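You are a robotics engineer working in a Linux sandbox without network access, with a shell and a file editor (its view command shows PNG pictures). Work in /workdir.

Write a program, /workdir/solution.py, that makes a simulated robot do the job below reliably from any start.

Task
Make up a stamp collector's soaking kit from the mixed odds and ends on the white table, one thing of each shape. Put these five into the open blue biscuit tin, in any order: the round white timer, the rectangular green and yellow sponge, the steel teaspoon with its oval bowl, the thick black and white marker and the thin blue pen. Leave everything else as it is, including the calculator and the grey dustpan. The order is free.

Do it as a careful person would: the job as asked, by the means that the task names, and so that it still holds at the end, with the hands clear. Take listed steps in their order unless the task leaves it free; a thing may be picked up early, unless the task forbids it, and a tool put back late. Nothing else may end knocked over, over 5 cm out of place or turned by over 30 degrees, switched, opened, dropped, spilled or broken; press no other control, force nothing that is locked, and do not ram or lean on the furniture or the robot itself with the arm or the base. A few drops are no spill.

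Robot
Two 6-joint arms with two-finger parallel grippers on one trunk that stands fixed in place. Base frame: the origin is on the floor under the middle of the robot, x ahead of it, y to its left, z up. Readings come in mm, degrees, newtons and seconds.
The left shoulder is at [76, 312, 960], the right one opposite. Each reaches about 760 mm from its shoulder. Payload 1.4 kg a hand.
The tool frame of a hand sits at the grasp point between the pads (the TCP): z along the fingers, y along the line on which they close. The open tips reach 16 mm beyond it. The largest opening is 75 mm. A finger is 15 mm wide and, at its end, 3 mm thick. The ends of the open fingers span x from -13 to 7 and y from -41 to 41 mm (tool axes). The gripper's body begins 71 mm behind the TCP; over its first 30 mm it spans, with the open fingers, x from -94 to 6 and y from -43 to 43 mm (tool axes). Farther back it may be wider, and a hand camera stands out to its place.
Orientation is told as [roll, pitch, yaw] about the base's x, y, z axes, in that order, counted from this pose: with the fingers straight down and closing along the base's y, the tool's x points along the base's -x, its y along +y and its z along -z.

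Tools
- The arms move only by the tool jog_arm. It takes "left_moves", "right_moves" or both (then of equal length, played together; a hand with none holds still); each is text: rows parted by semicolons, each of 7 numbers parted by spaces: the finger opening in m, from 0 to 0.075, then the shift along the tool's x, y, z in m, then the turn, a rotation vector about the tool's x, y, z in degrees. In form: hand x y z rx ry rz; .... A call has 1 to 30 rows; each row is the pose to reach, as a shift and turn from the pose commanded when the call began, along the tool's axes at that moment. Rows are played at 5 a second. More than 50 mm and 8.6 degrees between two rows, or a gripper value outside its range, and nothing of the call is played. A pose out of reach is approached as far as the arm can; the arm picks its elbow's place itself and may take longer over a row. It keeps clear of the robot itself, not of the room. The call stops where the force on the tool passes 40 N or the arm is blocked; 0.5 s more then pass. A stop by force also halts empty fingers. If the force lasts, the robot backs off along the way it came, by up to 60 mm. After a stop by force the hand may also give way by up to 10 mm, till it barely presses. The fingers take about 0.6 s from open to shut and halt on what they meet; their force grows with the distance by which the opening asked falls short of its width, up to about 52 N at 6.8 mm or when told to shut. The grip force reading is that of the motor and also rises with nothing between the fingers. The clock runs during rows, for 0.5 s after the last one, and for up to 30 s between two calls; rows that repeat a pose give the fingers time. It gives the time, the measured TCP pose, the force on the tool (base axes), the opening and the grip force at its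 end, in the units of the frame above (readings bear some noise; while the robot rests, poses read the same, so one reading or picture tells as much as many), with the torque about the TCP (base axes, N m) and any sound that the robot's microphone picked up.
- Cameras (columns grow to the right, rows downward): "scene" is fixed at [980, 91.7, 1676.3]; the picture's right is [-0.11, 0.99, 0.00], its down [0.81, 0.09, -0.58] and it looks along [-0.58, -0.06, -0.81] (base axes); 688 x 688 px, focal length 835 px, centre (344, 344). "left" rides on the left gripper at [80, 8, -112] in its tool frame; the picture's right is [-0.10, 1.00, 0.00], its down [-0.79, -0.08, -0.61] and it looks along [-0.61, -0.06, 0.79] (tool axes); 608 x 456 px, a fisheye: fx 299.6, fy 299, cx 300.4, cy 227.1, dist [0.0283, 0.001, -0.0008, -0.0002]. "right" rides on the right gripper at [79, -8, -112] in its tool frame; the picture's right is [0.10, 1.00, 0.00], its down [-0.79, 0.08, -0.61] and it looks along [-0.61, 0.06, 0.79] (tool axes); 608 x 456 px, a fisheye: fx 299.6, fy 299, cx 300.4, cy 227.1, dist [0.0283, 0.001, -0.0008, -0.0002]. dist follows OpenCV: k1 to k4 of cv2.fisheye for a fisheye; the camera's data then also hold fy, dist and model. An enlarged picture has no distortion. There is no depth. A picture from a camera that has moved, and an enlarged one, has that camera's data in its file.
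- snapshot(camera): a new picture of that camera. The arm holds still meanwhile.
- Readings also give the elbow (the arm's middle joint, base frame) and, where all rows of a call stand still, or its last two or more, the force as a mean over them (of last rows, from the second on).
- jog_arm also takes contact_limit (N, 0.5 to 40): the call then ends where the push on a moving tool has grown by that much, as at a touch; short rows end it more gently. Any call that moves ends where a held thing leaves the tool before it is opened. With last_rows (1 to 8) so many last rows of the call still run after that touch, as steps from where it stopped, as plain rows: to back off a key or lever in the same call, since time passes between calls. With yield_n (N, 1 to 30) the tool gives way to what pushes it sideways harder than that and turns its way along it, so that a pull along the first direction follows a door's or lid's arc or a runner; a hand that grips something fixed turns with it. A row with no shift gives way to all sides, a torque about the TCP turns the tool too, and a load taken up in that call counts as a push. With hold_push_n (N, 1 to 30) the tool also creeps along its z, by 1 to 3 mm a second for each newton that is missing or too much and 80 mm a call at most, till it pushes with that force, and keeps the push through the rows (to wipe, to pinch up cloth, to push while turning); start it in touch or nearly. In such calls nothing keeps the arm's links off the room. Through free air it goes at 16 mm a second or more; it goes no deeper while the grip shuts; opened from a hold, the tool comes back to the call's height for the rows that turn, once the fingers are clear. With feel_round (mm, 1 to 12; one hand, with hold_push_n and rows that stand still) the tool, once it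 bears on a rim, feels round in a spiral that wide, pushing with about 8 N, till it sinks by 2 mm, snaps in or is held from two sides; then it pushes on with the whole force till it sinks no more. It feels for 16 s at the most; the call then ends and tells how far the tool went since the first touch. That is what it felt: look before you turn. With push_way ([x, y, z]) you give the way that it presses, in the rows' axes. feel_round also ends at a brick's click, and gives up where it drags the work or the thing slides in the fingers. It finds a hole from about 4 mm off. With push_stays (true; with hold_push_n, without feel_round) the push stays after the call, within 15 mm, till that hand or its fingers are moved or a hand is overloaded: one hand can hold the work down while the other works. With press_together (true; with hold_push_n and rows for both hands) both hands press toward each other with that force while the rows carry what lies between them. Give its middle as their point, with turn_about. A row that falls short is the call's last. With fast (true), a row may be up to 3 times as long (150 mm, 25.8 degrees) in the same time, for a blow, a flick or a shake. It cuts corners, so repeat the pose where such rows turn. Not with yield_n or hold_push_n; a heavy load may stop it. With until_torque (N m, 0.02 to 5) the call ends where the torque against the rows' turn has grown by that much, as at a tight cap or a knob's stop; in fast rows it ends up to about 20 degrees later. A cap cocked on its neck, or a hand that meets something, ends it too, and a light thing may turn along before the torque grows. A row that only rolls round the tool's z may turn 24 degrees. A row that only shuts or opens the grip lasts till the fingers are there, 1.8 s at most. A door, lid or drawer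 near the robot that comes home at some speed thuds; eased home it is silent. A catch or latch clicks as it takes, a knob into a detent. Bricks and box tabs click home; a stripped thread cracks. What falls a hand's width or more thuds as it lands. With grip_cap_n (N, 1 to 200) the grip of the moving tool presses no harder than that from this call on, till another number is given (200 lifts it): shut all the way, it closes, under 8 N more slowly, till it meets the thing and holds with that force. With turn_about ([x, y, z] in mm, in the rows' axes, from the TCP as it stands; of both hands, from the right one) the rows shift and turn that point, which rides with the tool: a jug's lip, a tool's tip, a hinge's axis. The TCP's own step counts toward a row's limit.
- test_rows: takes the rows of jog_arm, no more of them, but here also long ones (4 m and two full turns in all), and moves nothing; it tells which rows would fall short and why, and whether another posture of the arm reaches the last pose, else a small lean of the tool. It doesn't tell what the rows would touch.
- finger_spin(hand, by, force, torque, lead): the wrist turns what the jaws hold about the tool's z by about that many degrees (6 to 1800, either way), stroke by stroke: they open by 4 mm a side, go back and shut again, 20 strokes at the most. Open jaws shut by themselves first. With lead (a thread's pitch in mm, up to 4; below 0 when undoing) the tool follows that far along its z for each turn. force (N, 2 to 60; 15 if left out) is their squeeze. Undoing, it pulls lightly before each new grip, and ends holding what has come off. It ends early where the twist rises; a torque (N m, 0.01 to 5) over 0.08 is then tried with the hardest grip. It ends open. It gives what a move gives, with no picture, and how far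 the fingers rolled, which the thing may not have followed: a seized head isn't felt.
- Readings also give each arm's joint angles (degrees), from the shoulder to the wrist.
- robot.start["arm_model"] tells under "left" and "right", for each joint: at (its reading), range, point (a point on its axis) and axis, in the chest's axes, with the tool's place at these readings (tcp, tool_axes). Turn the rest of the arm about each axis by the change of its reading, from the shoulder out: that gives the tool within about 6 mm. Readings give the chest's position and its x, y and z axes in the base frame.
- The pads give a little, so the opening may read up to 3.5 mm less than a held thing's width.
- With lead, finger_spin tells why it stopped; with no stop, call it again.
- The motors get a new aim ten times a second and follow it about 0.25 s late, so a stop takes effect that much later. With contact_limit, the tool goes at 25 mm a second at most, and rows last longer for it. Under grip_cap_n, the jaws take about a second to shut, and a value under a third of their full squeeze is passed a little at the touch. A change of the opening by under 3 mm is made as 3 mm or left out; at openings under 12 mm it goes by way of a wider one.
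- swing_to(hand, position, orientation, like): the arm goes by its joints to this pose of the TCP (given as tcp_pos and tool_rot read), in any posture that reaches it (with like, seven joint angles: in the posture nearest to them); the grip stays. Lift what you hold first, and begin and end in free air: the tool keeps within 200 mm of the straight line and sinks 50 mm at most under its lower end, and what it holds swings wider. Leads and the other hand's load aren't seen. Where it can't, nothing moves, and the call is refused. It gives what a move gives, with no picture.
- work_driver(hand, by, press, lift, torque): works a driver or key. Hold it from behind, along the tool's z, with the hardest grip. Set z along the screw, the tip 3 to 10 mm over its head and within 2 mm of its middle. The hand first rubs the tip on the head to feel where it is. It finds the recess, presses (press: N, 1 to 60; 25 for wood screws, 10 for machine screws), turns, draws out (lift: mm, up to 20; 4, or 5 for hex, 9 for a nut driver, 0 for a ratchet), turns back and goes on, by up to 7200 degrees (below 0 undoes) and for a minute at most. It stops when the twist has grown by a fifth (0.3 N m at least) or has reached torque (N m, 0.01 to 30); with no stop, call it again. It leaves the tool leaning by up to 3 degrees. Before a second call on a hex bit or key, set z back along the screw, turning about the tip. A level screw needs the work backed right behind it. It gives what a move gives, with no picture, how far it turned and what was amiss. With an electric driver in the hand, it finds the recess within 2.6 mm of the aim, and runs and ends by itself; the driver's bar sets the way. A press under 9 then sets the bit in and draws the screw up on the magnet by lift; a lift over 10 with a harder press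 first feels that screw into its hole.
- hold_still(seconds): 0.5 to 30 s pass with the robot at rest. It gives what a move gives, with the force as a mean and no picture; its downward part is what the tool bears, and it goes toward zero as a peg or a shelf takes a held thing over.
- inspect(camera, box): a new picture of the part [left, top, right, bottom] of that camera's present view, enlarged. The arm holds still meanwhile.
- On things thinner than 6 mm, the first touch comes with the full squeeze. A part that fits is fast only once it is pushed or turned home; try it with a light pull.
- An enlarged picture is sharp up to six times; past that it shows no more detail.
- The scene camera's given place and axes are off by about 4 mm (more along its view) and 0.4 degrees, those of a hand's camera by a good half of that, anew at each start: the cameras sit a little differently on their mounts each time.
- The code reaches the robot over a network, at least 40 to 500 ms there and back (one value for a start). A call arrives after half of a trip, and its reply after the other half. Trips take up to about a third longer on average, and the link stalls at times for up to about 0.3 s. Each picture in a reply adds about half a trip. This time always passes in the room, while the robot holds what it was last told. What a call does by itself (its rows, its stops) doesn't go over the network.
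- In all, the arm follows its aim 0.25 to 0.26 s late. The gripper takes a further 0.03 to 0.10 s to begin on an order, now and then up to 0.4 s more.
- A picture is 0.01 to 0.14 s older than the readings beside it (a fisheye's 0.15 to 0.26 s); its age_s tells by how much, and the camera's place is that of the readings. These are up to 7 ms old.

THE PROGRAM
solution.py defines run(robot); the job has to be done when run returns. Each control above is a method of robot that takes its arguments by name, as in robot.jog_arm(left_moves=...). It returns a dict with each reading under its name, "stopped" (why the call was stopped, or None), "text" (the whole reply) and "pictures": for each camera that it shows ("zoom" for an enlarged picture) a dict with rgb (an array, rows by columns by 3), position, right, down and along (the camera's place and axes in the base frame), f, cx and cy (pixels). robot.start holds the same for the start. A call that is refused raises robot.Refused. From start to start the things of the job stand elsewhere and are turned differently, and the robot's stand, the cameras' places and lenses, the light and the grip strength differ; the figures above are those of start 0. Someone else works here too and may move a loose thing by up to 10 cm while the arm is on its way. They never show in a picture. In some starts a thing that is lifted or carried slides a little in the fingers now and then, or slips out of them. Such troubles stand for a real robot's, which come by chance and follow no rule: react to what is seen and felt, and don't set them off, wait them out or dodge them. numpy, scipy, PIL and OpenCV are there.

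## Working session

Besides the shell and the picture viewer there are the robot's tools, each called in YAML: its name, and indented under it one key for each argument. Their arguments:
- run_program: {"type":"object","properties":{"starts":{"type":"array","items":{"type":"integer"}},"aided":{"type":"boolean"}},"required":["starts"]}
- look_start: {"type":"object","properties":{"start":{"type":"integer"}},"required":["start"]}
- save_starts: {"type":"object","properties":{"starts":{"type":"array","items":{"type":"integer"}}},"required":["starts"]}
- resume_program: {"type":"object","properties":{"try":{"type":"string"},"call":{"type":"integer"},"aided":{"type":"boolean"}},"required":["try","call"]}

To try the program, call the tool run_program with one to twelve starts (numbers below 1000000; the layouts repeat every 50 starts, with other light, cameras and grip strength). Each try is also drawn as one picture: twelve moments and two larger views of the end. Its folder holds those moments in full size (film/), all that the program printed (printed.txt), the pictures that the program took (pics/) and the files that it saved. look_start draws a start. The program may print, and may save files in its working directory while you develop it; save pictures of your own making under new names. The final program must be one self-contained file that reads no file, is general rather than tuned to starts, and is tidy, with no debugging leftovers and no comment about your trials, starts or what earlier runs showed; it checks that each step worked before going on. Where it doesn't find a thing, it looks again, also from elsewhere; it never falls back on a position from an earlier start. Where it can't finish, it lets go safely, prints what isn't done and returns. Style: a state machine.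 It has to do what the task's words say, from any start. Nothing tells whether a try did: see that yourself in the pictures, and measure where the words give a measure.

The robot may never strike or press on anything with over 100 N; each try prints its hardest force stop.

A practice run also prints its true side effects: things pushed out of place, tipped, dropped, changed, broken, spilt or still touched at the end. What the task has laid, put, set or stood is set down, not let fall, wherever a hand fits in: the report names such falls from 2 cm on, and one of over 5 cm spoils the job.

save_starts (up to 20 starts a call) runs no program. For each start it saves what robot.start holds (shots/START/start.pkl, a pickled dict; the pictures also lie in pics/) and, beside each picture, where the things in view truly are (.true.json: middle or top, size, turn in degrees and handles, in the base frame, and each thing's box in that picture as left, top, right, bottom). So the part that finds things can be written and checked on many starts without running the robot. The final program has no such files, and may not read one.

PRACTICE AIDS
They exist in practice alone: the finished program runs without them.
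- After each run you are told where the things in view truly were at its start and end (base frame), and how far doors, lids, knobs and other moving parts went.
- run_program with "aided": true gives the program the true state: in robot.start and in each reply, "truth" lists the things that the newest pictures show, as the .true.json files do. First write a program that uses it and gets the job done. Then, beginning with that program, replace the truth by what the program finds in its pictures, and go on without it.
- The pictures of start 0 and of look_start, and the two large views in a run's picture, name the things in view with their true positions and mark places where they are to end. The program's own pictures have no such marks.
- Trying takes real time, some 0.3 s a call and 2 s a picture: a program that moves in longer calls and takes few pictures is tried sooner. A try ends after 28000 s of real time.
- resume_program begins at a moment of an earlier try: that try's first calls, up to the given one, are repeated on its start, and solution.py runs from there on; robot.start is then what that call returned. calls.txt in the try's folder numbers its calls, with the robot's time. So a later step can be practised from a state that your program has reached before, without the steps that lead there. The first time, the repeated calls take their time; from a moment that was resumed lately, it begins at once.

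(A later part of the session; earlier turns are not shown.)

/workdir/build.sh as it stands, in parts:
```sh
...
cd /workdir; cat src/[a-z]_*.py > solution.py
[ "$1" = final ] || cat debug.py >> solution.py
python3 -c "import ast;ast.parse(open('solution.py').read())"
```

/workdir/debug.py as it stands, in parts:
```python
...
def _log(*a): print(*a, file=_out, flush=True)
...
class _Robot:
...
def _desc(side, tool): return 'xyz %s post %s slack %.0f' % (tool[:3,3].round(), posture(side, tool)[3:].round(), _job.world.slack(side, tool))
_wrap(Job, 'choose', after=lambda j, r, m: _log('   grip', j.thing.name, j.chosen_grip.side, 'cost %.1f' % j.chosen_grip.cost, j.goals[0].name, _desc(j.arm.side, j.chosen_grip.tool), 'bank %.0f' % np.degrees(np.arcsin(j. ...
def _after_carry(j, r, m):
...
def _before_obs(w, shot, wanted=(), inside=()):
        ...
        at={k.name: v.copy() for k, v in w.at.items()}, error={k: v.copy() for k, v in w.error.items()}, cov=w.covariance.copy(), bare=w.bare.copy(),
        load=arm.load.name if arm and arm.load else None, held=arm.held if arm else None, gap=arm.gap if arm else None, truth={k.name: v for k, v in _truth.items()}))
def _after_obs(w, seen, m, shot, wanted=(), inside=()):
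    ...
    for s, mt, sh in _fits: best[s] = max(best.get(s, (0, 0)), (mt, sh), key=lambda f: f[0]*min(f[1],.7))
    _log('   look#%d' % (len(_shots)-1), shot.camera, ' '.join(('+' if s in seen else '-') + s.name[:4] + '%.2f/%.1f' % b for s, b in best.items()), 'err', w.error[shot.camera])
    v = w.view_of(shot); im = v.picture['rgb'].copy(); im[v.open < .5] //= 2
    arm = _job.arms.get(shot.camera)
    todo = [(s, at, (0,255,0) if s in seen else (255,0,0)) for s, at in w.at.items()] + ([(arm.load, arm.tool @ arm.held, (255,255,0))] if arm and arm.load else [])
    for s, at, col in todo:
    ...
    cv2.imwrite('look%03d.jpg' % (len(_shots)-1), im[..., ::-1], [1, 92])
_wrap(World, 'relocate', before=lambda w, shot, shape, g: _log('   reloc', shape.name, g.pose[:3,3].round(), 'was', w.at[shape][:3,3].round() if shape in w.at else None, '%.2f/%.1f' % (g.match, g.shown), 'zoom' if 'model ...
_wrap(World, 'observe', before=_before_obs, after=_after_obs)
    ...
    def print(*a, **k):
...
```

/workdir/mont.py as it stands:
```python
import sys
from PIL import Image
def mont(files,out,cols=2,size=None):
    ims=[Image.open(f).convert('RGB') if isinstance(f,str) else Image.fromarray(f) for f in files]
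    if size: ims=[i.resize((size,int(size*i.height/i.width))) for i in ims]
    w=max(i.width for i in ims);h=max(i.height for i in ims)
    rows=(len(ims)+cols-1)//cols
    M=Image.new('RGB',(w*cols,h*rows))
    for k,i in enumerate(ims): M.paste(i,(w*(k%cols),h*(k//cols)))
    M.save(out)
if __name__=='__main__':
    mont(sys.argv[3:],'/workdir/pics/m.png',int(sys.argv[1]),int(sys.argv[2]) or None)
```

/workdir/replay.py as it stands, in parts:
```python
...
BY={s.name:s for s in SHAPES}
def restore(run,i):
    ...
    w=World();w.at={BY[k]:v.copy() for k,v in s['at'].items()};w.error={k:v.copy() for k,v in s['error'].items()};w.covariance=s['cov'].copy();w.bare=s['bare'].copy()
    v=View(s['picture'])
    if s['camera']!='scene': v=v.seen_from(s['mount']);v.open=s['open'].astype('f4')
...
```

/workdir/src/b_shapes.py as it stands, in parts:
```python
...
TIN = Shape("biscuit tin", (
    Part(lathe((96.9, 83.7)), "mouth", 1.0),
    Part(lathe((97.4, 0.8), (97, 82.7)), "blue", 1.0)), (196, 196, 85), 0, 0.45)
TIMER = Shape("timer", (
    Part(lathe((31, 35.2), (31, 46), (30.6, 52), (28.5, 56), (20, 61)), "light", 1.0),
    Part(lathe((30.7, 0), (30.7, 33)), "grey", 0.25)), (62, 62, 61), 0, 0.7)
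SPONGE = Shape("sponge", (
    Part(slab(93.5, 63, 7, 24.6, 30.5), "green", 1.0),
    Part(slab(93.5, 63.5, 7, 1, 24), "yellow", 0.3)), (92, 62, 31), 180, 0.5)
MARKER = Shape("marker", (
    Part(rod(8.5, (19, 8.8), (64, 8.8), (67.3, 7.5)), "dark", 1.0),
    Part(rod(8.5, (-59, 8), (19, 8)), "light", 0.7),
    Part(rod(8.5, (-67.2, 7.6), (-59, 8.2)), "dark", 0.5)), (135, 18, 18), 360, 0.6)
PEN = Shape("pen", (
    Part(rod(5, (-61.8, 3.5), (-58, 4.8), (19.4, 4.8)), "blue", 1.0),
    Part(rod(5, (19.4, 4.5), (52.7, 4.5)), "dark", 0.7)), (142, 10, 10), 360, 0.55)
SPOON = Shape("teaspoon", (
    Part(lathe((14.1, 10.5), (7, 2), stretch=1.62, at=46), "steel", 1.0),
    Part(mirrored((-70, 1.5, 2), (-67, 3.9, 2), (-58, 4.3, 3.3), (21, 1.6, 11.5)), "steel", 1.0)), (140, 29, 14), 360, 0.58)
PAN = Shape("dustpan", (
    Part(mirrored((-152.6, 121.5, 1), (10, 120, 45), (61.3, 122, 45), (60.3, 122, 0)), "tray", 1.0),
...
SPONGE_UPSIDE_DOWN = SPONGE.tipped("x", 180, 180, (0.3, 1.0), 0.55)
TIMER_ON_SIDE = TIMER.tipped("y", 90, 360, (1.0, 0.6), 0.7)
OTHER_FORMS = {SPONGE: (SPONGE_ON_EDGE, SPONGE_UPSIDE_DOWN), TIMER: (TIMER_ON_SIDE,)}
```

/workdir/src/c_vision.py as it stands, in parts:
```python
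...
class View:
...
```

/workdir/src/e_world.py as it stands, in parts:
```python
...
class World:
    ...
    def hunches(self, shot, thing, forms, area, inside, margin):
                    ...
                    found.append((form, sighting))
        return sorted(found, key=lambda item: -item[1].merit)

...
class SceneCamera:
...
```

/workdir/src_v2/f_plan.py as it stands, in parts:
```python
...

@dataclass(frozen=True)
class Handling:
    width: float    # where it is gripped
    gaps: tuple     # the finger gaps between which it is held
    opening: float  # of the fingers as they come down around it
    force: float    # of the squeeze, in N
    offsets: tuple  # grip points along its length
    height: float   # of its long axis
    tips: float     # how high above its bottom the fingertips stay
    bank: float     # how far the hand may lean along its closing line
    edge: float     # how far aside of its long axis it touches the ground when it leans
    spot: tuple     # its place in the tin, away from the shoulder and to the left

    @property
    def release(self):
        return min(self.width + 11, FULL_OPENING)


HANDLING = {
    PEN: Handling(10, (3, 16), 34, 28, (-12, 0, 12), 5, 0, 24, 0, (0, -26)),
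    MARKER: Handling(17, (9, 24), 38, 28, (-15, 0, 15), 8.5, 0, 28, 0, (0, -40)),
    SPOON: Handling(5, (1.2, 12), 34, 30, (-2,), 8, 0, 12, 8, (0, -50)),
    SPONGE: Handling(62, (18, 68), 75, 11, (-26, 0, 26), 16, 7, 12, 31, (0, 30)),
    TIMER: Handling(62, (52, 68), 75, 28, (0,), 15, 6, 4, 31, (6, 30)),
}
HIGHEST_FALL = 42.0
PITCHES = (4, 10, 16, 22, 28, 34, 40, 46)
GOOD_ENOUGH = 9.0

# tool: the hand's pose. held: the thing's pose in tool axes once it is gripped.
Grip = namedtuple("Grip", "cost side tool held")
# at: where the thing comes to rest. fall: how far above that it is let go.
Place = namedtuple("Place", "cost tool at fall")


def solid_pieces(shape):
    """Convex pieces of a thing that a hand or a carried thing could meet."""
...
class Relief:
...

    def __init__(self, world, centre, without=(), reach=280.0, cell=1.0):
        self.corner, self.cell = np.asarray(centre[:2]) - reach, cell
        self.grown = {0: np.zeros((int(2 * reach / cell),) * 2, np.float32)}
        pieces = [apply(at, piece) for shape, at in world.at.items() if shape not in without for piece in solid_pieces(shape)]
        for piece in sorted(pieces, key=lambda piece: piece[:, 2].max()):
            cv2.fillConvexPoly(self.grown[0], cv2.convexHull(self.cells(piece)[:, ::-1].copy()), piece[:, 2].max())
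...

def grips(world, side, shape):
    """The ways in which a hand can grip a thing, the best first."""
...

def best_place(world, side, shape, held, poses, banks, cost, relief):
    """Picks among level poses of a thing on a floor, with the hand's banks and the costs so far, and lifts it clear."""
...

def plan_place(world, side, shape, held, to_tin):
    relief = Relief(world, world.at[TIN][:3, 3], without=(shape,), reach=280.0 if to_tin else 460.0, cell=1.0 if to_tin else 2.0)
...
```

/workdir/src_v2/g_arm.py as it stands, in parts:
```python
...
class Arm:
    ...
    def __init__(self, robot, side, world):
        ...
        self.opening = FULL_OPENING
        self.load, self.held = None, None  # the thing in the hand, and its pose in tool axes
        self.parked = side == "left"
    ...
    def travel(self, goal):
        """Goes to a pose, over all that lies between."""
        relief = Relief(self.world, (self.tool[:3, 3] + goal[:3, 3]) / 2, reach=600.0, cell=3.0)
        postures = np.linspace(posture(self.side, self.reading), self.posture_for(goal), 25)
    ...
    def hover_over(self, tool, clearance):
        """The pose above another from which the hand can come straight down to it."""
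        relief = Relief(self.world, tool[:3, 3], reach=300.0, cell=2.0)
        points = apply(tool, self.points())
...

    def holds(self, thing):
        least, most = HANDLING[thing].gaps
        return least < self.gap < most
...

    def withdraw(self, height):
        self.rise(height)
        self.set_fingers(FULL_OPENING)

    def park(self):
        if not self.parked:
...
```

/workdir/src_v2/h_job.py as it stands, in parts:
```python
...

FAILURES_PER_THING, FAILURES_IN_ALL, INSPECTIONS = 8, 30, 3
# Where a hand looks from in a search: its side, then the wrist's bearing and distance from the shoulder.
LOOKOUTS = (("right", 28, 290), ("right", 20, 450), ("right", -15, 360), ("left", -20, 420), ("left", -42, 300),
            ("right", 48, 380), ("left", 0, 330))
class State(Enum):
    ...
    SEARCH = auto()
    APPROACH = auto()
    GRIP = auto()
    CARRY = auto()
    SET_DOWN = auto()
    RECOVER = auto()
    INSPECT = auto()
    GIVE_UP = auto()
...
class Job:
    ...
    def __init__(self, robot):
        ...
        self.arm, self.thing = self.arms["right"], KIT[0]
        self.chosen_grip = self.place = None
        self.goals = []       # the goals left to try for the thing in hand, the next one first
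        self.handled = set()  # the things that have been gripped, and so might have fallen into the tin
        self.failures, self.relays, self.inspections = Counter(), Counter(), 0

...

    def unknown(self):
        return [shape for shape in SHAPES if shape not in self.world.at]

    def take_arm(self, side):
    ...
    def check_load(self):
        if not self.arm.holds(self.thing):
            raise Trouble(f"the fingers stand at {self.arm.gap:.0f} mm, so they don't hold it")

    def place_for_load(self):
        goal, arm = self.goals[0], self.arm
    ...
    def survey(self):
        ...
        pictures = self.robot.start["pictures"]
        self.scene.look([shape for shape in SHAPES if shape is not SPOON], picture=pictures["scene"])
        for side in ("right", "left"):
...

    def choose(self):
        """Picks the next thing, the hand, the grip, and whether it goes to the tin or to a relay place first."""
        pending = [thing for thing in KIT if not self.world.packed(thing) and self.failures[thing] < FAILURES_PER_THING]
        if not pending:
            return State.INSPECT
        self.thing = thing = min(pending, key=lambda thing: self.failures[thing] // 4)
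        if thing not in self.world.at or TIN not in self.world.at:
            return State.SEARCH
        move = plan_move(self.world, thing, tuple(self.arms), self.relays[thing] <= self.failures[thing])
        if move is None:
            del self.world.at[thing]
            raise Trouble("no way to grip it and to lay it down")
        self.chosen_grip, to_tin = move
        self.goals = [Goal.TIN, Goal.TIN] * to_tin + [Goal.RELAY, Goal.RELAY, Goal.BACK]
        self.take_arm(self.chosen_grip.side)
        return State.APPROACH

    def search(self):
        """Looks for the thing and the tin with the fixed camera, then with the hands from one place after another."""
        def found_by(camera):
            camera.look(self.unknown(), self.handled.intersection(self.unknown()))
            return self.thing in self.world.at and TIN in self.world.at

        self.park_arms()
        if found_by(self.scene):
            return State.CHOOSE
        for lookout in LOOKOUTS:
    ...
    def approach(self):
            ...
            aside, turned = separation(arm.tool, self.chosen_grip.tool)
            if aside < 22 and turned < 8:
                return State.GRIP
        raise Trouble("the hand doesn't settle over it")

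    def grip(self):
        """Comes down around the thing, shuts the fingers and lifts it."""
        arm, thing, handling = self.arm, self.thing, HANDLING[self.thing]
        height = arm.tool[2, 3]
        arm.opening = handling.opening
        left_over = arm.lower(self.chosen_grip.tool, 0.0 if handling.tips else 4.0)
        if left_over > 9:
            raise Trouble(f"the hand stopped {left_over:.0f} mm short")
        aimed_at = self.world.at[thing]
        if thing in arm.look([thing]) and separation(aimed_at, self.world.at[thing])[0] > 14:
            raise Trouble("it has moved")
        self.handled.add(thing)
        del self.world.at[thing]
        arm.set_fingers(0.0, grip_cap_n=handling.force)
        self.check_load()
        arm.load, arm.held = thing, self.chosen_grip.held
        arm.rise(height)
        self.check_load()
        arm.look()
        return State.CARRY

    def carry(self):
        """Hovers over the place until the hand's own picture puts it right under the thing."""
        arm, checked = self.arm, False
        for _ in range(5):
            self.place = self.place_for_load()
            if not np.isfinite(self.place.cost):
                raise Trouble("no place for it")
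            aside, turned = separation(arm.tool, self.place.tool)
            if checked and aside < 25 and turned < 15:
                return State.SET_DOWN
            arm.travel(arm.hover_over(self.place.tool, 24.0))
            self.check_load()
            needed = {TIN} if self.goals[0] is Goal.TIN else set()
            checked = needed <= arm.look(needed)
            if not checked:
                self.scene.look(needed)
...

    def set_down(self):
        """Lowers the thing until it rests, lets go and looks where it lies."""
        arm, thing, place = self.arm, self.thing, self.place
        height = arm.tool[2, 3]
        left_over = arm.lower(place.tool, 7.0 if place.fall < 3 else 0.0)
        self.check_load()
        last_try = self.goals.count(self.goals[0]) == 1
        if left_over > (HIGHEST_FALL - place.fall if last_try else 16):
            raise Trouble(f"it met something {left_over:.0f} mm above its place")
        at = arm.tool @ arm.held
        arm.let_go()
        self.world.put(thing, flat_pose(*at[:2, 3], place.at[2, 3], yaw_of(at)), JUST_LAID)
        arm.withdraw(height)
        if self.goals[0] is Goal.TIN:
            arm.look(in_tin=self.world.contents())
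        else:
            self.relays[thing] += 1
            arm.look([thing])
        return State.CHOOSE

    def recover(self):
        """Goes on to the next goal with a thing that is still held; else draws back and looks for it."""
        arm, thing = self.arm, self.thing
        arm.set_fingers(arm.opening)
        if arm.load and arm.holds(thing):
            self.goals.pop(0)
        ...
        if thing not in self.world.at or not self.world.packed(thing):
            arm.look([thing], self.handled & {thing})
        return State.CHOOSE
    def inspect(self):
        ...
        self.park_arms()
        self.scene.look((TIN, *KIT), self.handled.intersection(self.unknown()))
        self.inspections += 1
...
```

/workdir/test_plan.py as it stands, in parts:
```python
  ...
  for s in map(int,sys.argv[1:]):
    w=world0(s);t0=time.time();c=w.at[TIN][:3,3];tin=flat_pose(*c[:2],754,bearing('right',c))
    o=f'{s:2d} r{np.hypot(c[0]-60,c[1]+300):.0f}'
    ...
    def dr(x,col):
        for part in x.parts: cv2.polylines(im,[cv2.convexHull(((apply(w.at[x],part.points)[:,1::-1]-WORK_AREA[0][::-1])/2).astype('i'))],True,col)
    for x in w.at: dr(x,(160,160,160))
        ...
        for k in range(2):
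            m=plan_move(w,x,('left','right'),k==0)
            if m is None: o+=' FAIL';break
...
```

```bash
cd /workdir && python3 - <<'E'
import re
def sub(f,a,b,n=1):
    s=open(f).read(); assert s.count(a)==n,(f,a,s.count(a)); open(f,'w').write(s.replace(a,b))
sub('src/b_shapes.py','(1.0, 0.6), 0.7)','(1.0, 0.6), 0.8)')
sub('src/e_world.py','key=lambda item: -item[1].merit)','key=lambda item: 0.7 * item[0].sure - item[1].merit)')
f='src/f_plan.py'
s=open(f).read()
a=s.index('@dataclass(frozen=True)\nclass Handling');b=s.index('# at: where the thing comes')
s=s[:a]+'''@dataclass(frozen=True)
class Handling:
    width: float     # where it is gripped
    gaps: tuple      # the finger gaps between which it is held
    openings: tuple  # of the fingers as they come down around it, the usual one first
    force: float     # of the squeeze, in N
    offsets: tuple   # grip points along its length
    height: float    # of its long axis
    tips: float      # how high above its bottom the fingertips stay
    bank: float      # how far the hand may well lean along its closing line
    edge: float      # how far aside of its long axis it touches the ground when it leans
    spot: tuple      # its place in the tin, away from the shoulder and to the left

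    @property
    def release(self):
        return min(self.width + 13, FULL_OPENING)


FLAT_SPONGE = Handling(62, (18, 68), (75,), 11, (-26, 0, 26), 16, 7, 12, 31, (0, 28))
HANDLING = {
    PEN: Handling(10, (3, 16), (34, 22), 28, (-32, -12, 0, 12, 32), 5, 0, 24, 0, (0, -26)),
    MARKER: Handling(17, (9, 24), (38, 28), 28, (-36, -15, 0, 15, 36), 8.5, 0, 28, 0, (0, -40)),
    SPOON: Handling(5, (1.2, 12), (34, 20), 30, (-26, -2), 8, 0, 12, 8, (0, -50)),
    SPONGE: FLAT_SPONGE,
    SPONGE_UPSIDE_DOWN: FLAT_SPONGE,
    SPONGE_ON_EDGE: Handling(30, (8, 36), (60, 46), 11, (-26, 0, 26), 42, 30, 12, 15, (0, 58)),
    TIMER: Handling(62, (52, 68), (75,), 28, (0,), 15, 6, 4, 31, (2, 28)),
    TIMER_ON_SIDE: Handling(62, (52, 68), (75,), 28, (-14,), 31, 18, 16, 0, (2, 28)),
}
HIGHEST_FALL = 44.0
PITCHES = (4, 10, 16, 22, 28, 34, 40, 46)
GOOD_ENOUGH = 9.0

# tool: the hand's pose. held: the thing's pose in tool axes once it is gripped.
Grip = namedtuple("Grip", "cost side tool held opening")
'''+s[b:]
s=s.replace('''        pieces = [apply(at, piece) for shape, at in world.at.items() if shape not in without for piece in solid_pieces(shape)]
''','''        pieces = [apply(at, piece) for thing, at in world.at.items() if thing is not without
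                  for piece in solid_pieces(world.form[thing])]
''').replace('def __init__(self, world, centre, without=(), reach=280.0, cell=1.0):','def __init__(self, world, centre, reach, cell, without=None):')
a=s.index('def grips(');b=s.index('def best_place(')
s=s[:a]+'''def grips(world, side, thing):
    """The ways in which a hand can grip a thing, the best first."""
    at, form = world.at[thing], world.form[thing]
    handling = HANDLING[form]
    steps = 1.6 * handling.bank // 4
    spins = (yaw_of(at),) if form.period else bearing(side, at[:3, 3]) + np.arange(-80, 100, 10)
    spin, flip, pitch, offset, bank = grid(spins, (0, 180), PITCHES, handling.offsets, 4 * np.arange(-steps, steps + 1)).T
    held = held_pose(form, flip, pitch, offset)
    base = np.maximum(world.floor(at[:3, 3]), at[2, 3] - 3)
    leaning = flat_pose(*at[:2, 3], base, spin) @ banked(form, bank)
    tool = leaning @ inverse(held)
    rise = base + handling.tips - apply(tool, fingertips(handling.width))[..., 2].min(-1)
    tool = shifted(tool, leaning[:, :3, 2] * (rise / leaning[:, 2, 2])[:, None])

    cost = reach_cost(world.slack(side, tool)) + 3 * (bank / max(handling.bank, 12)) ** 2 + (offset / 28) ** 2
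    cost += ((pitch - 16) / 30) ** 2 + (posture(side, tool)[:, 5] / 110) ** 2
    usable = np.flatnonzero(np.isfinite(cost))
    relief, found = Relief(world, at[:3, 3], 280.0, 1.0, without=thing), []
    for opening in handling.openings:
        points = apply(tool[usable], hand_points(opening))
        total = cost[usable] + (handling.openings[0] - opening) / 6
        for margin, price in ((0, np.inf), (2, 4.0), (4, 3.0), (7, 1.5), (12, 0.7)):
            total += np.where(relief.lift(points, margin) > 1 - margin / 2, price, 0.0)
        found += [Grip(c, side, tool[i], held[i], opening) for c, i in zip(total, usable) if np.isfinite(c)]
    return sorted(found, key=lambda grip: grip.cost)


'''+s[b:]
a=s.index('def plan_place(')
s=s[:a]+'''def plan_place(world, side, thing, held, to_tin):
    reach, cell, planner = (280.0, 1.0, place_in_tin) if to_tin else (460.0, 2.0, place_for_relay)
    return planner(world, side, world.form[thing], held, Relief(world, world.at[TIN][:3, 3], reach, cell, without=thing))


def plan_move(world, thing, tin_allowed, relay_allowed):
    """The grip to use next, and whether it takes the thing to the tin or only to a relay place."""
    options = {side: grips(world, side, thing) for side in SHOULDERS}
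    best, best_cost, tried = None, np.inf, set()
    for grip in options["right"] if tin_allowed else ():
        kind = np.round(grip.held[[0, 0, 2], [2, 3, 3]] if world.form[thing].period else abs(grip.held[0, 2:3]), 2)
        if tuple(kind) not in tried and grip.cost < best_cost:
            tried.add(tuple(kind))
            cost = grip.cost + plan_place(world, "right", thing, grip.held, True).cost
            if cost < best_cost:
                best, best_cost = Move(grip, True), cost
    if relay_allowed and (best is None or best.grip.cost > 4 or best_cost > 2 * GOOD_ENOUGH):
        for grip in sorted(options["left"][:4] + options["right"][:4], key=lambda grip: grip.cost):
            easier = best is None or grip.cost + 2 < best.grip.cost
            if easier and plan_place(world, grip.side, thing, grip.held, False).cost < GOOD_ENOUGH:
                return Move(grip, False)
    return best
'''
s=s.replace('''Place = namedtuple("Place", "cost tool at fall")
''','''Place = namedtuple("Place", "cost tool at fall")
Move = namedtuple("Move", "grip to_tin")
''')
open(f,'w').write(s)

f='src/g_arm.py'
sub(f,'reach=600.0, cell=3.0)','600.0, 3.0)')
sub(f,'reach=300.0, cell=2.0)','300.0, 2.0)')
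sub(f,'''# the thing in the hand, and its pose in tool axes''','''# the form of the thing in the hand, and its pose in tool axes''')
sub(f,'''    def holds(self, thing):
        least, most = HANDLING[thing].gaps''','''    def holds(self, form):
        least, most = HANDLING[form].gaps''')
sub(f,'''    def withdraw(self, height):
        self.rise(height)
''','''    def withdraw(self, height):
        """Rises, slowly at first so that nothing comes along, and opens fully."""
        self.glide(shifted(self.tool, np.clip(height - self.tool[2, 3], 0, 40) * UP), 7.0)
        self.rise(height)
''')

f='src/h_job.py'
s=open(f).read()
s=s.replace('''    APPROACH = auto()
''','''    APPROACH = auto()
    AIM = auto()
''').replace('''    SET_DOWN = auto()
''','''    SET_DOWN = auto()
    VERIFY = auto()
''')
s=s.replace('''        self.chosen_grip = self.place = None
        self.goals = []       # the goals left to try for the thing in hand, the next one first
        self.handled = set()  # the things that have been gripped, and so might have fallen into the tin
''','''        self.chosen_grip = self.place = self.hover_height = None
        self.goals = []  # the goals left to try for the thing in hand, the next one first
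''')
s=s.replace('''    def unknown(self):
        return [shape for shape in SHAPES if shape not in self.world.at]
''','''    @property
    def form(self):
        return self.world.form[self.thing]

    def unknown(self):
        return [thing for thing in SHAPES if thing not in self.world.at]

    def lost(self):
        """The things that might have fallen into the tin."""
        return self.world.touched.intersection(self.unknown())
''')
s=s.replace('if not self.arm.holds(self.thing):','if not self.arm.holds(self.form):')
s=s.replace('[shape for shape in SHAPES if shape is not SPOON]','[thing for thing in SHAPES if thing is not SPOON]')
a=s.index('    def choose(self)');b=s.index('    def search(self)')
s=s[:a]+'''    def choose(self):
        """Picks the next thing, the hand and the grip. A thing that is hard to grip waits for those around it."""
        pending = [thing for thing in KIT if not self.world.packed(thing) and self.failures[thing] < FAILURES_PER_THING]
        if not pending:
            return State.INSPECT
        pending.sort(key=lambda thing: (thing is TIMER, self.failures[thing] // 4))
        self.thing = pending[0]
        if self.thing not in self.world.at or TIN not in self.world.at:
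            return State.SEARCH
        best, best_cost = None, np.inf
        for thing in pending:
            detour = DETOUR * (thing is not pending[0])
            if thing in self.world.at and detour < best_cost:
                tin_allowed = thing is not TIMER or len(pending) == 1  # it would be in the hand's way there
                move = plan_move(self.world, thing, tin_allowed, self.relays[thing] <= self.failures[thing])
                if move and move.grip.cost + detour < best_cost:
                    self.thing, best, best_cost = thing, move, move.grip.cost + detour
        if best is None:
            del self.world.at[self.thing]
            raise Trouble("no way to grip it and to lay it down")
        self.chosen_grip = best.grip
        self.goals = [Goal.TIN, Goal.TIN] * best.to_tin + [Goal.RELAY, Goal.RELAY, Goal.BACK]
        self.take_arm(best.grip.side)
        return State.APPROACH

'''+s[b:]
s=s.replace('camera.look(self.unknown(), self.handled.intersection(self.unknown()))','camera.look(self.unknown(), self.lost())')
s=s.replace('self.scene.look((TIN, *KIT), self.handled.intersection(self.unknown()))','self.scene.look((TIN, *KIT), self.lost())')
a=s.index('            if aside < 22 and turned < 8:');b=s.index('    def carry(self)')
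s=s[:a]+'''            if aside < 22 and turned < 8:
                return State.AIM
        raise Trouble("the hand doesn't settle over it")

    def aim(self):
        """Comes down until the fingertips are just above the thing, and centres them on it by another picture."""
        arm, thing, form = self.arm, self.thing, self.form
        self.hover_height = arm.tool[2, 3]
        self.world.touched.add(thing)
        arm.opening = self.chosen_grip.opening
        headroom = (form.size[2] + 9 - HANDLING[form].tips) * UP
        self.come_down(shifted(self.chosen_grip.tool, headroom), 0.0, 9.0)
        for _ in range(3):
            before = self.world.at[thing]
            arm.look([thing])
            aside, turned = separation(before, self.world.at[thing])
            if self.form is not form or aside > 20 or (form.period and turned > 10):
                raise Trouble("it has moved")
            tool = shifted(self.chosen_grip.tool, (self.world.at[thing] - before)[:3, 3] * [1, 1, 0])
            self.chosen_grip = self.chosen_grip._replace(tool=tool)
            if abs((arm.tool - tool)[:2, 3] @ tool[:2, 1]) < (arm.opening - HANDLING[form].width) / 6:
                break
            arm.glide(shifted(tool, headroom), 5.0)
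        return State.GRIP

    def grip(self):
        """Comes down around the thing, shuts the fingers and lifts it."""
        arm, grip, handling = self.arm, self.chosen_grip, HANDLING[self.form]
        lower_finger = (grip.opening - handling.width) / 2 * abs(grip.tool[2, 1])  # it meets the ground early
        self.come_down(grip.tool, 0.0 if handling.tips else 4.0, 9.0 + lower_finger)
        del self.world.at[self.thing]
        arm.set_fingers(0.0, grip_cap_n=handling.force)
        self.check_load()
        arm.load, arm.held = self.form, grip.held
        arm.rise(self.hover_height)
        self.check_load()
        arm.look()
        return State.CARRY

'''+s[b:]
s=s.replace('''    def place_for_load(self):''','''    def come_down(self, tool, overrun, tolerance):
        left_over = self.arm.lower(tool, overrun)
        if left_over > tolerance:
            raise Trouble(f"the hand met something {left_over:.0f} mm early")

    def place_for_load(self):''')
a=s.index('    def set_down(self)');b=s.index('    def recover(self)')
s=s[:a]+'''    def set_down(self):
        """Lowers the thing until it rests, and lets go."""
        arm, place = self.arm, self.place
        self.hover_height = arm.tool[2, 3]
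        last_try = self.goals.count(self.goals[0]) == 1
        self.come_down(place.tool, 7.0 if place.fall < 3 else 0.0, max(HIGHEST_FALL - place.fall, 4) if last_try else 16)
        self.check_load()
        at = arm.tool @ arm.held
        arm.let_go()
        self.world.put(self.thing, flat_pose(*at[:2, 3], place.at[2, 3], yaw_of(at)), JUST_LAID)
        arm.withdraw(self.hover_height)
        return State.VERIFY

    def verify(self):
        """Looks whether the thing lies where it was laid. If it isn't seen in the tin, it is sought outside."""
        if self.goals[0] is not Goal.TIN:
            self.relays[self.thing] += 1
            self.arm.look([self.thing])
        elif self.thing not in self.arm.look(in_tin=self.world.contents()):
            self.scene.look([self.thing])
        return State.CHOOSE

'''+s[b:]
s=s.replace('if arm.load and arm.holds(thing):','if arm.load and arm.holds(arm.load):')
s=s.replace('arm.look([thing], self.handled & {thing})','arm.look([thing], self.world.touched & {thing})')
s=s.replace('''FAILURES_PER_THING, FAILURES_IN_ALL, INSPECTIONS = 8, 30, 3
''','''FAILURES_PER_THING, FAILURES_IN_ALL, INSPECTIONS = 8, 30, 3
DETOUR = 7.0  # the cost of taking a thing out of its turn
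''')
assert 'handled' not in s
open(f,'w').write(s)

f='debug.py'
sub(f,"lambda w, shot, shape, g: _log('   reloc', shape.name,","lambda w, shot, shape, form, g: _log('   reloc', shape.name + ('' if form is shape else ' FORM%s' % (form.size,)),")
sub(f,"todo = [(s, at, (0,255,0)","todo = [(w.form[s], at, (0,255,0)")
sub(f,"'bank %.0f' % np.degrees(np.arcsin(j.chosen_grip.tool[2,1])))","'bank %.0f open %.0f' % (np.degrees(np.arcsin(j.chosen_grip.tool[2,1])), j.chosen_grip.opening))")
sub(f,"        load=arm.load.name","        form={k.name: ((k,) + OTHER_FORMS.get(k, ())).index(v) for k, v in w.form.items()}, touched=[k.name for k in w.touched], load=arm.load.name")
sub(f,"('+' if s in seen else '-') + s.name[:4]","('+' if s in [w.form[x] for x in seen] else '-') + s.name[:4] + ('' if s in SHAPES else '*')")
sub(f,"'err', w.error[shot.camera])","'err', w.error[shot.camera], 'TRUE tin %s' % _truth[TIN]['centre'] if TIN in _truth else '')")
sub('replay.py',"    v=View(s['picture'])","    for k,i in s.get('form',{}).items(): w.form[BY[k]]=((BY[k],)+OTHER_FORMS.get(BY[k],()))[i]\n    w.touched={BY[k] for k in s.get('touched',())}\n    v=View(s['picture'])")
sub('test_plan.py',"m=plan_move(w,x,('left','right'),k==0)","m=plan_move(w,x,True,k==0)")
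sub('test_plan.py',"for part in x.parts: cv2","for part in w.form[x].parts: cv2")
sub('test_plan.py',"    w=world0(s);t0=time.time();","    w=world0(s);exec(os.environ.get('W',''));t0=time.time();")
E
./build.sh; grep -n "centre\|'top'" shots/0/pics/000_scene.true.json | head -0; python3 -c "
import json;[print(t) for t in json.load(open('/workdir/shots/0/pics/000_scene.true.json'))['things'] if t['name'] in('biscuit tin','kitchen timer')]"
export OMP_NUM_THREADS=1; (python3 test_plan.py $(seq 0 14) > /tmp/f0.txt 2>&1 &  python3 test_plan.py $(seq 15 29) > /tmp/f1.txt 2>&1; wait); cat /tmp/f0.txt /tmp/f1.txt
```

```text
{'name': 'kitchen timer', 'centre': [510.0, 280.0, 771.0], 'size': [62.0, 62.0, 34.0], 'yaw': -90.0, 'tilt': 0, 'foot_top_z': [754.0, 789.0], 'box': [518, 468, 573, 510]}
{'name': 'biscuit tin', 'top': [603.0, -73.0, 754.0], 'size': [143.0, 143.0], 'yaw': -7.0}
{'name': 'biscuit tin', 'centre': [603.0, -73.0, 792.0], 'size': [196.0, 196.0, 85.0], 'yaw': -7.0, 'tilt': 0, 'foot_top_z': [750.0, 835.0], 'box': [143, 423, 325, 615]}
 0 r587 | tea R0>1 f1(-2,-42,0)b-5 | pen R0>1 f0(2,-18,0)b-10 | spo R2>2 f11(2,26,0)b12 | mar L1 R0>3 f12(-2,-38,0)b0 | tim L0 R0>1 f0(2,26,30)b0 23s
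 1 r590 | tea R1>1 f1(-2,-42,0)b-5 | pen R0>1 f0(-2,-18,0)b-10 | spo L1 R0>1 f6(-2,26,0)b5 | mar L3 R1>3 f12(2,-42,0)b0 | tim L0 R0>1 f0(2,26,31)b0 23s
 2 r559 | tea R0>1 f1(-2,-42,0)b-5 | pen R0>1 f0(-2,-18,0)b-10 | spo L0 R0>1 f6(-2,26,0)b5 | mar L2 R0>3 f12(-2,-38,0)b0 | tim L0 R0>1 f0(2,26,30)b0 28s
 3 r559 | tea R0>1 f1(2,-42,0)b-5 | pen R0>1 f0(-2,-14,0)b0 | spo R3>2 f11(2,30,0)b12 | mar L1 R0>3 f12(2,-38,0)b0 | tim L0 R0>1 f0(2,30,30)b0 24s
 4 r531 | tea R0>1 f0(-2,-42,0)b0 | pen R0>1 f0(-2,-18,0)b-10 | spo R2>2 f9(2,26,0)b8 | mar L1 R0>3 f12(-2,-38,0)b0 | tim R2>1 f1(6,26,30)b0 18s
 5 r647 | tea R1>3 f2(-2,-34,0)b-12 | pen R1>2 f1(2,-6,0)b0 | spo L2 R1>5 f10(6,10,0)b0 | mar R16>12 f19(10,-50,0)b-28 | tim FAIL 24s
 6 r567 | tea R1>1 f1(-2,-46,0)b-8 | pen R1>1 f0(2,-22,0)b-10 | spo R4>2 f7(2,26,0)b12 | mar L1 R0>3 f12(-2,-38,0)b0 | tim L0 R0>1 f0(2,26,30)b0 21s
 7 r612 | tea R1>2 f2(2,-42,0)b-12 | pen R1>1 f0(2,-14,0)b0 | spo L2 R1>2 f11(2,30,0)b12 | mar L4 R1>3 f12(-2,-42,0)b-20 | tim L0 R1>1 f1(2,30,30)b0 22s
 8 r566 | tea R2>1 f1(2,-46,0)b-8 | pen R1>1 f0(-2,-22,0)b-10 | spo L2 R0>1 f6(2,26,0)b5 | mar L4 R0>3 f12(2,-38,0)b0 | tim L0 R0>1 f0(2,26,30)b0 25s
 9 r638 | tea R3>2 f1(6,-34,0)b-5 | pen R1>2 f1(2,-10,0)b-10 | spo L3 R1>3 f11(10,34,0)b12 | mar L4 R1>3 f12(-2,-38,0)b-11 | tim L0 R1>2 f6(2,34,30)b0 30s
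10 r578 | tea R0>1 f1(-2,-46,0)b-8 | pen R0>1 f0(2,-22,0)b-10 | spo L1 R0>1 f6(-2,26,0)b5 | mar L2 R0>3 f12(-2,-38,0)b0 | tim L0 R0>1 f0(2,26,30)b0 27s
11 r472 | tea R0>1 f0(-2,-42,0)b-0 | pen R0>1 f0(-2,-18,0)b-10 | spo R1>1 f6(2,26,0)b5 | mar R3>4 f13(-2,-38,0)b-11 | tim R1>2 f2(6,26,30)b0 12s
12 r500 | tea R1>1 f0(-2,-42,0)b-0 | pen R0>1 f0(-2,-18,0)b-10 | spo R2>3 f11(6,26,0)b12 | mar L1 R0>3 f12(-2,-38,0)b-0 | tim L0 R0>1 f0(2,26,30)b0 23s
13 r623 | tea R1>2 f1(2,-34,0)b-5 | pen R1>2 f3(-6,-10,0)b-0 | spo L1 R1>3 f11(10,34,0)b12 | mar L3 R1>3 f12(2,-38,0)b-11 | tim L0 R1>2 f1(2,34,30)b0 34s
14 r616 | tea R1>2 f1(-2,-42,0)b-8 | pen R0>1 f0(-2,-14,0)b0 | spo L2 R0>2 f9(-2,30,0)b8 | mar L4 R1>3 f12(-2,-34,0)b0 | tim L0 R0>1 f0(-2,30,30)b0 28s
15 r541 | tea R0>1 f1(-2,-46,0)b-5 | pen R0>1 f0(2,-22,0)b-10 | spo R1>2 f6(2,22,0)b5 | mar L2 R1>3 f12(-2,-42,0)b0 | tim R2>1 f0(6,22,30)b0 21s
16 r540 | tea R0>1 f0(-2,-42,0)b0 | pen R0>1 f0(2,-18,0)b-10 | spo R2>1 f6(-2,26,0)b5 | mar L1 R0>3 f12(2,-42,0)b0 | tim R1>1 f1(6,26,30)b0 18s
17 r581 | tea R0>1 f1(-2,-42,0)b-5 | pen R1>1 f0(-2,-18,0)b-10 | spo L0 R0>1 f6(-2,26,0)b5 | mar L1 R0>3 f12(-2,-38,0)b0 | tim L0 R0>1 f0(2,26,30)b0 29s
18 r505 | tea R1>1 f1(2,-42,0)b-0 | pen R0>1 f0(2,-18,0)b-10 | spo R0>1 f8(-2,26,0)b0 | mar R1>3 f12(2,-38,0)b0 | tim R0>1 f0(2,26,30)b0 14s
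19 r606 | tea R0>1 f2(-2,-46,0)b-12 | pen R1>1 f2(2,-22,0)b0 | spo L3 R1>2 f6(2,22,0)b5 | mar L5 R1>4 f12(-2,-42,0)b0 | tim L0 R0>1 f0(2,22,31)b0 29s
20 r684 | tea R2>8 f12(-14,-6,0)b0 | pen R1>5 f3(10,-38,0)b-24 | spo L4 R1>12 f16(-10,14,0)b8 | mar L5 R1>13 f19(10,-46,0)b-28 | tim L0 R1>4 f6(-22,14,30)b0 33s
21 r517 | tea R0>1 f0(2,-42,0)b-0 | pen R0>1 f0(-2,-18,0)b-10 | spo R1>1 f6(2,26,0)b5 | mar R3>4 f13(-2,-42,0)b-11 | tim R1>1 f0(2,26,30)b0 10s
22 r549 | tea R1>1 f1(2,-46,0)b-5 | pen R0>1 f0(-2,-22,0)b-10 | spo L0 R0>1 f6(-2,26,0)b5 | mar L2 R0>3 f12(2,-38,0)b0 | tim L0 R0>1 f0(2,26,30)b0 27s
23 r593 | tea R1>1 f2(-2,-46,0)b-12 | pen R0>1 f2(-2,-22,0)b0 | spo L2 R1>2 f6(2,22,0)b5 | mar L4 R1>5 f12(-6,-38,0)b0 | tim L0 R0>1 f0(2,22,30)b0 31s
24 r559 | tea R0>1 f1(-2,-42,0)b-5 | pen R0>1 f0(2,-18,0)b-10 | spo R3>2 f10(-2,22,0)b0 | mar L1 R0>4 f12(2,-42,0)b0 | tim R3>1 f0(6,22,30)b0 19s
25 r555 | tea R0>1 f1(-2,-46,0)b-5 | pen R1>1 f0(-2,-18,0)b0 | spo L0 R0>1 f6(2,26,0)b5 | mar L2 R0>3 f12(-2,-38,0)b0 | tim L0 R0>1 f0(2,26,30)b0 26s
26 r522 | tea R1>1 f0(2,-42,0)b0 | pen R1>1 f0(-2,-18,0)b-10 | spo R2>1 f6(-2,26,0)b5 | mar R3>4 f13(-2,-42,0)b-11 | tim R1>2 f1(6,26,30)b0 10s
27 r584 | tea R1>1 f1(-2,-42,0)b-5 | pen R0>1 f0(-2,-14,0)b0 | spo L0 R0>2 f9(-2,30,0)b5 | mar L1 R0>3 f12(-2,-42,0)b-11 | tim L0 R0>1 f0(2,30,30)b0 31s
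28 r538 | tea R0>1 f1(-2,-42,0)b-5 | pen R0>1 f0(-2,-18,0)b-10 | spo L0 R0>1 f6(2,26,0)b5 | mar L1 R0>3 f12(-2,-38,0)b0 | tim L0 R0>1 f0(2,26,30)b0 27s
29 r540 | tea R1>1 f0(-2,-42,0)b0 | pen R0>1 f0(-2,-18,0)b-10 | spo L0 R0>1 f6(2,30,0)b5 | mar L2 R0>3 f12(-2,-38,0)b0 | tim L0 R0>1 f0(2,30,31)b0 29s
```

```bash
cd /workdir && cat > /tmp/t.py <<'E'
import sys; sys.path.insert(0,'/workdir')
from test_plan import *
w=world0(5)
print(w.at[TIN][:3,3], w.bare.sum())
for x in (SPOON,PEN,SPONGE): w.at[x]=shifted(w.at[TIN],4*UP)
for x in (MARKER,TIMER):
    for g in grips(w,'left',x)[:4]:
        t0=time.time();p=plan_place(w,'left',x,g.held,False);print(x.name,round(g.cost,1),g.opening,round(p.cost,1),p.at[:3,3],p.fall,time.time()-t0)
E
python3 /tmp/t.py; ls -la /tmp/w5.pkl; python3 mont.py 4 0 /tmp/plan05.png /tmp/plan20.png /tmp/plan09.png /tmp/plan13.png
```

```text
[ 685.  -132.1  749.5] 12341
marker 3.7 38 inf [ 404. -320.  750.] 0.0 0.19601225852966309
marker 3.7 38 inf [ 404. -320.  750.] 0.0 0.15374016761779785
marker 3.8 38 inf [ 404. -320.  750.] 0.0 0.15428638458251953
marker 3.9 38 inf [ 404. -320.  750.] 0.0 0.1520981788635254
timer 0.0 75 9.3 [ 464. -110.  750.] 0.0 0.18787622451782227
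timer 0.0 75 9.3 [ 464. -110.  750.] 0.0 0.18064618110656738
timer 0.1 75 9.3 [ 464. -110.  750.] 0.0 0.18292665481567383
timer 0.1 75 9.3 [ 464. -110.  750.] 0.0 0.18192124366760254
-rw-r--r-- 1 agent agent 39094 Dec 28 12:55 /tmp/w5.pkl
```

View /workdir/pics/m.png

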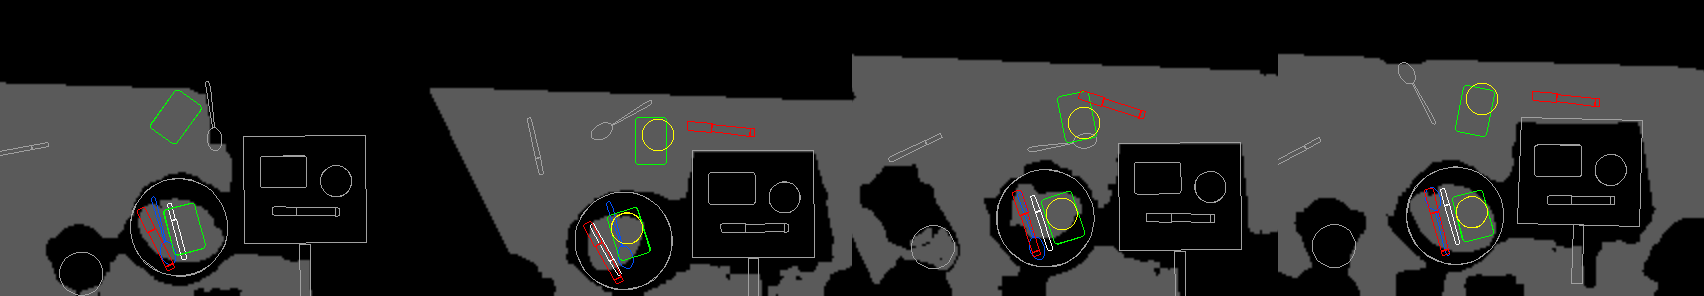

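```bash
cd /workdir && python3 - <<'E'
def sub(f,a,b,n=1):
    s=open(f).read(); assert s.count(a)==n,(f,a,s.count(a)); open(f,'w').write(s.replace(a,b))
f='src/f_plan.py'
s=open(f).read()
a=s.index('    if relay_allowed and (best is None')
s=s[:a]+'''    to_beat = best.grip.cost - 3 if best else np.inf
    for grip in sorted(options["left"][:3] + options["right"][:3], key=lambda grip: grip.cost) if relay_allowed else ():
        if grip.cost < to_beat and grip.cost + plan_place(world, grip.side, thing, grip.held, False).cost / 4 < to_beat:
            return Move(grip, False)
    return best
'''
s=s.replace('GOOD_ENOUGH = 9.0\n','')
open(f,'w').write(s)
E
export OMP_NUM_THREADS=1
(for d in 12 24; do W="w.at[TIN]=shifted(w.at[TIN],[$d,0,0])" python3 test_plan.py 20; done; W="w.form[SPONGE]=SPONGE_ON_EDGE;w.at[SPONGE]=flat_pose(460,-50,750,20)" python3 test_plan.py 20 9 0; W="w.form[TIMER]=TIMER_ON_SIDE;w.at[TIMER]=flat_pose(460,-50,750,20)" python3 test_plan.py 20 9 0 ) > /tmp/f0.txt 2>&1 &
cat > /tmp/t.py <<'E'
import sys; sys.path.insert(0,'/workdir')
from test_plan import *
for s in (20,5,9,19,8,14):
    w=world0(s);P=w.at[PAN];o=f'{s}'
    for x in (SPOON,PEN,SPONGE): w.at[x]=shifted(w.at[TIN],4*UP)
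    for dx,dy,yaw in ((30,10,90),(39,0,90),(39,-48,90),(39,48,-90),(20,-45,70),(-30,-45,90)):
        w.at[MARKER]=P@flat_pose(dx,dy,753.5-P[2,3],yaw);r=''
        for tim in (1,0):
            T=w.at[TIMER]
            if not tim: del w.at[TIMER]
            g=min([x for side in SHOULDERS for x in grips(w,side,MARKER)[:1]],key=lambda g:g.cost,default=None);w.at[TIMER]=T
            r+=' none' if g is None else ' %s%.0f b%.0f o%.0f'%(g.side[0],g.cost,np.degrees(np.arcsin(g.tool[2,1])),g.opening)
        o+=' |'+r
    print(o,flush=True)
E
python3 /tmp/t.py; wait; cat /tmp/f0.txt
```

```text
20 | l12 b44 o28 l11 b40 o28 | none none | none none | none none | l7 b36 o38 l6 b-36 o38 | l3 b24 o38 l3 b24 o38
5 | l11 b40 o28 l10 b40 o28 | none none | none none | none none | l6 b32 o38 l6 b32 o38 | l2 b20 o38 l2 b16 o38
9 | l11 b40 o28 l10 b36 o28 | none none | none none | none none | l6 b36 o38 l6 b-36 o38 | l3 b24 o38 l3 b24 o38
19 | l12 b44 o28 l12 b44 o28 | none none | none none | none none | l7 b36 o38 l7 b36 o38 | l3 b24 o38 l3 b20 o38
8 | l12 b44 o28 l12 b44 o28 | none none | none none | none none | l6 b36 o38 l6 b36 o38 | l2 b20 o38 l2 b20 o38
14 | l11 b40 o28 l10 b40 o28 | none none | none none | none none | l6 b36 o38 l6 b36 o38 | l2 b20 o38 l2 b20 o38
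20 r695 | tea R3>11 f12(6,-10,0)b0 | pen R1>10 f12(-10,-2,0)b0 | spo L4 R2>18 f29(2,26,0)b12 | mar L5 R1>11 f12(10,-38,0)b-28 | tim L0 R1>10 f10(-22,26,30)b4 32s
20 r707 | tea R3>19 f27(-6,-2,0)b0 | pen R2>19 f35(-2,-26,0)b-10 | spo L4 R2>23 f34(-6,14,0)b5 | mar L5 R1>23 f31(-18,2,0)b0 | tim L0 R1>12 f12(-34,14,30)b2 31s
20 r684 | tea R4>8 f10(-14,-14,0)b-5 | pen R1>5 f4(10,-38,0)b-24 | spo R2>4 f12(-2,42,0)b12 | mar L5 R1>8 f13(10,-34,0)b-28 | tim L0 R1>17 f0(-26,38,63)b0 26s
 9 r638 | tea R3>2 f1(6,-34,0)b-5 | pen R1>2 f1(2,-10,0)b-10 | spo R1>2 f5(-2,54,0)b12 | mar L4 R1>3 f12(-2,-38,0)b-11 | tim L0 R1>14 f7(-6,50,63)b0 27s
 0 r587 | tea R4>4 f0(-14,-22,0)b0 | pen R0>3 f12(-2,-26,0)b0 | spo R0>1 f2(-2,54,0)b8 | mar L1 R0>3 f12(2,-38,0)b0 | tim L0 R0>14 f6(6,50,63)b0 25s
20 r684 | tea R8>8 f10(-14,-14,0)b-5 | pen R1>5 f4(10,-38,0)b-24 | spo L3 R3>12 f16(-10,14,0)b8 | mar L4 R2>15 f21(6,-46,0)b-28 | tim R1>4 f0(-14,14,30)b0 26s
 9 r638 | tea R4>3 f2(6,-30,0)b-12 | pen R1>2 f0(2,-2,0)b-0 | spo L2 R1>4 f10(2,14,0)b0 | mar L4 R1>9 f12(18,-46,0)b-28 | tim R1>2 f0(2,30,30)b0 26s
 0 r587 | tea L2 R0>1 f1(2,-46,0)b-8 | pen R0>1 f0(-2,-18,0)b0 | spo R3>3 f6(2,34,0)b12 | mar L1 R1>3 f12(2,-38,0)b0 | tim R0>2 f0(2,30,30)b0 20s
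```

```bash
cd /workdir && python3 -c "
import json
for s in (5,20):
  for t in json.load(open(f'shots/{s}/pics/000_scene.true.json'))['things']:
    t.pop('box',None)
    if t['name'] in('dustpan','marker pen','sponge','kitchen timer'): print(t)
"; grep -h "reloc" runs/009_*/out.txt runs/010_*/out.txt runs/007*/out.txt | grep -v "was None" | cut -c1-110
```

```text
{'name': 'kitchen timer', 'centre': [590.0, 186.0, 771.0], 'size': [62.0, 62.0, 34.0], 'yaw': -90.0, 'tilt': 0, 'foot_top_z': [754.0, 789.0]}
{'name': 'sponge', 'centre': [573.0, 81.0, 770.0], 'corners': [[603.0, 36.0, 783.0], [603.0, 126.0, 783.0], [542.0, 125.0, 758.0], [543.0, 36.0, 758.0]], 'top_z': 786.0}
{'name': 'marker pen', 'centre': [650.0, 126.0, 763.0], 'size': [135.0, 20.0, 18.0], 'yaw': -90.0, 'tilt': 1, 'foot_top_z': [753.0, 772.0]}
{'name': 'kitchen timer', 'centre': [618.0, 230.0, 771.0], 'size': [62.0, 62.0, 34.0], 'yaw': -90.0, 'tilt': 0, 'foot_top_z': [754.0, 789.0]}
{'name': 'sponge', 'centre': [601.0, 125.0, 770.0], 'corners': [[631.0, 80.0, 783.0], [631.0, 170.0, 783.0], [570.0, 169.0, 758.0], [571.0, 80.0, 758.0]], 'top_z': 786.0}
{'name': 'marker pen', 'centre': [678.0, 170.0, 763.0], 'size': [135.0, 20.0, 18.0], 'yaw': -90.0, 'tilt': 1, 'foot_top_z': [753.0, 772.0]}
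   reloc biscuit tin [ 621. -113.  763.] was [ 621. -110.  751.] 0.86/0.5 
   reloc biscuit tin [ 618. -110.  742.] was [ 620. -113.  752.] 0.85/0.6 
   reloc pen [ 621. -135.  762.] was [ 631. -146.  754.] 0.98/0.7 
   reloc biscuit tin [ 619. -108.  756.] was [ 622. -109.  749.] 0.88/0.4 
   reloc pen [ 595. -153.  759.] was [ 596. -158.  754.] 0.95/0.8 
   reloc marker [605. 139. 753.] was [613. 166. 750.] 0.96/0.9 zoom
   reloc timer [538. 215. 763.] was [552. 226. 752.] 0.73/0.6 
   reloc timer [555. 222. 749.] was [539. 210. 757.] 0.89/0.5 
   reloc sponge [ 545. -112.  758.] was [ 552. -119.  756.] 0.99/0.5 
   reloc sponge [539. 117. 750.] was [519. 121. 751.] 0.70/0.8 
   reloc sponge [518. 113. 758.] was [525.  83. 753.] 0.77/0.7 
   reloc sponge [516. 147. 751.] was [518. 119. 754.] 0.73/0.8 
   reloc sponge [545. 159. 749.] was [540. 154. 753.] 0.84/0.9 
   reloc dustpan [606. 164. 721.] was [595. 166. 749.] 0.80/0.8 
   reloc biscuit tin [ 599. -139.  748.] was [ 597. -139.  750.] 0.52/0.8 
   reloc sponge [521. 128. 753.] was [565. 166. 753.] 0.99/0.7 
   reloc biscuit tin [ 600. -138.  756.] was [ 598. -138.  750.] 0.86/0.6 
   reloc biscuit tin [ 602. -136.  746.] was [ 599. -134.  752.] 0.88/0.8 
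   reloc biscuit tin [ 588. -132.  752.] was [ 600. -137.  749.] 0.83/0.4 
   reloc pen [ 598. -166.  753.] was [ 603. -167.  754.] 0.84/0.4 zoom
   reloc teaspoon [313. 281. 750.] was [ 613. -164.  764.] 0.53/1.0 zoom
   reloc timer [ 577. -123.  784.] was [ 593. -117.  782.] 0.87/1.0 
   reloc timer [ 532. -237.  760.] was [ 545. -223.  784.] 0.96/0.3 
   reloc biscuit tin [ 529. -246.  749.] was [ 532. -251.  750.] 0.74/1.0 
   reloc biscuit tin [ 547. -263.  752.] was [ 530. -149.  749.] 0.47/0.5 
   reloc biscuit tin [ 529. -147.  747.] was [ 543. -262.  751.] 0.56/0.6 
   reloc teaspoon [ 691. -126.  756.] was [ 716. -127.  754.] 1.00/0.2 zoom
   reloc sponge [540. -24. 739.] was [539. -25. 748.] 0.99/0.8 
   reloc sponge [ 670. -112.  766.] was [ 669. -108.  754.] 0.94/0.4 
   reloc biscuit tin [705. -92. 750.] was [703. -97. 750.] 0.74/1.0 
   reloc sponge [ 477. -140.  742.] was [ 477. -139.  750.] 0.99/0.8 
   reloc timer [ 656. -132.  792.] was [ 660. -129.  792.] 0.86/1.0 
   reloc timer [477. -12. 751.] was [480. -16. 750.] 0.71/0.8 zoom
   reloc sponge [431. -97. 743.] was [429. -96. 750.] 1.00/0.8 
   reloc sponge [655. -83. 817.] was [658. -78. 792.] 0.80/0.9 
   reloc biscuit tin [ 667. -100.  749.] was [ 669. -106.  750.] 0.91/1.0 
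```

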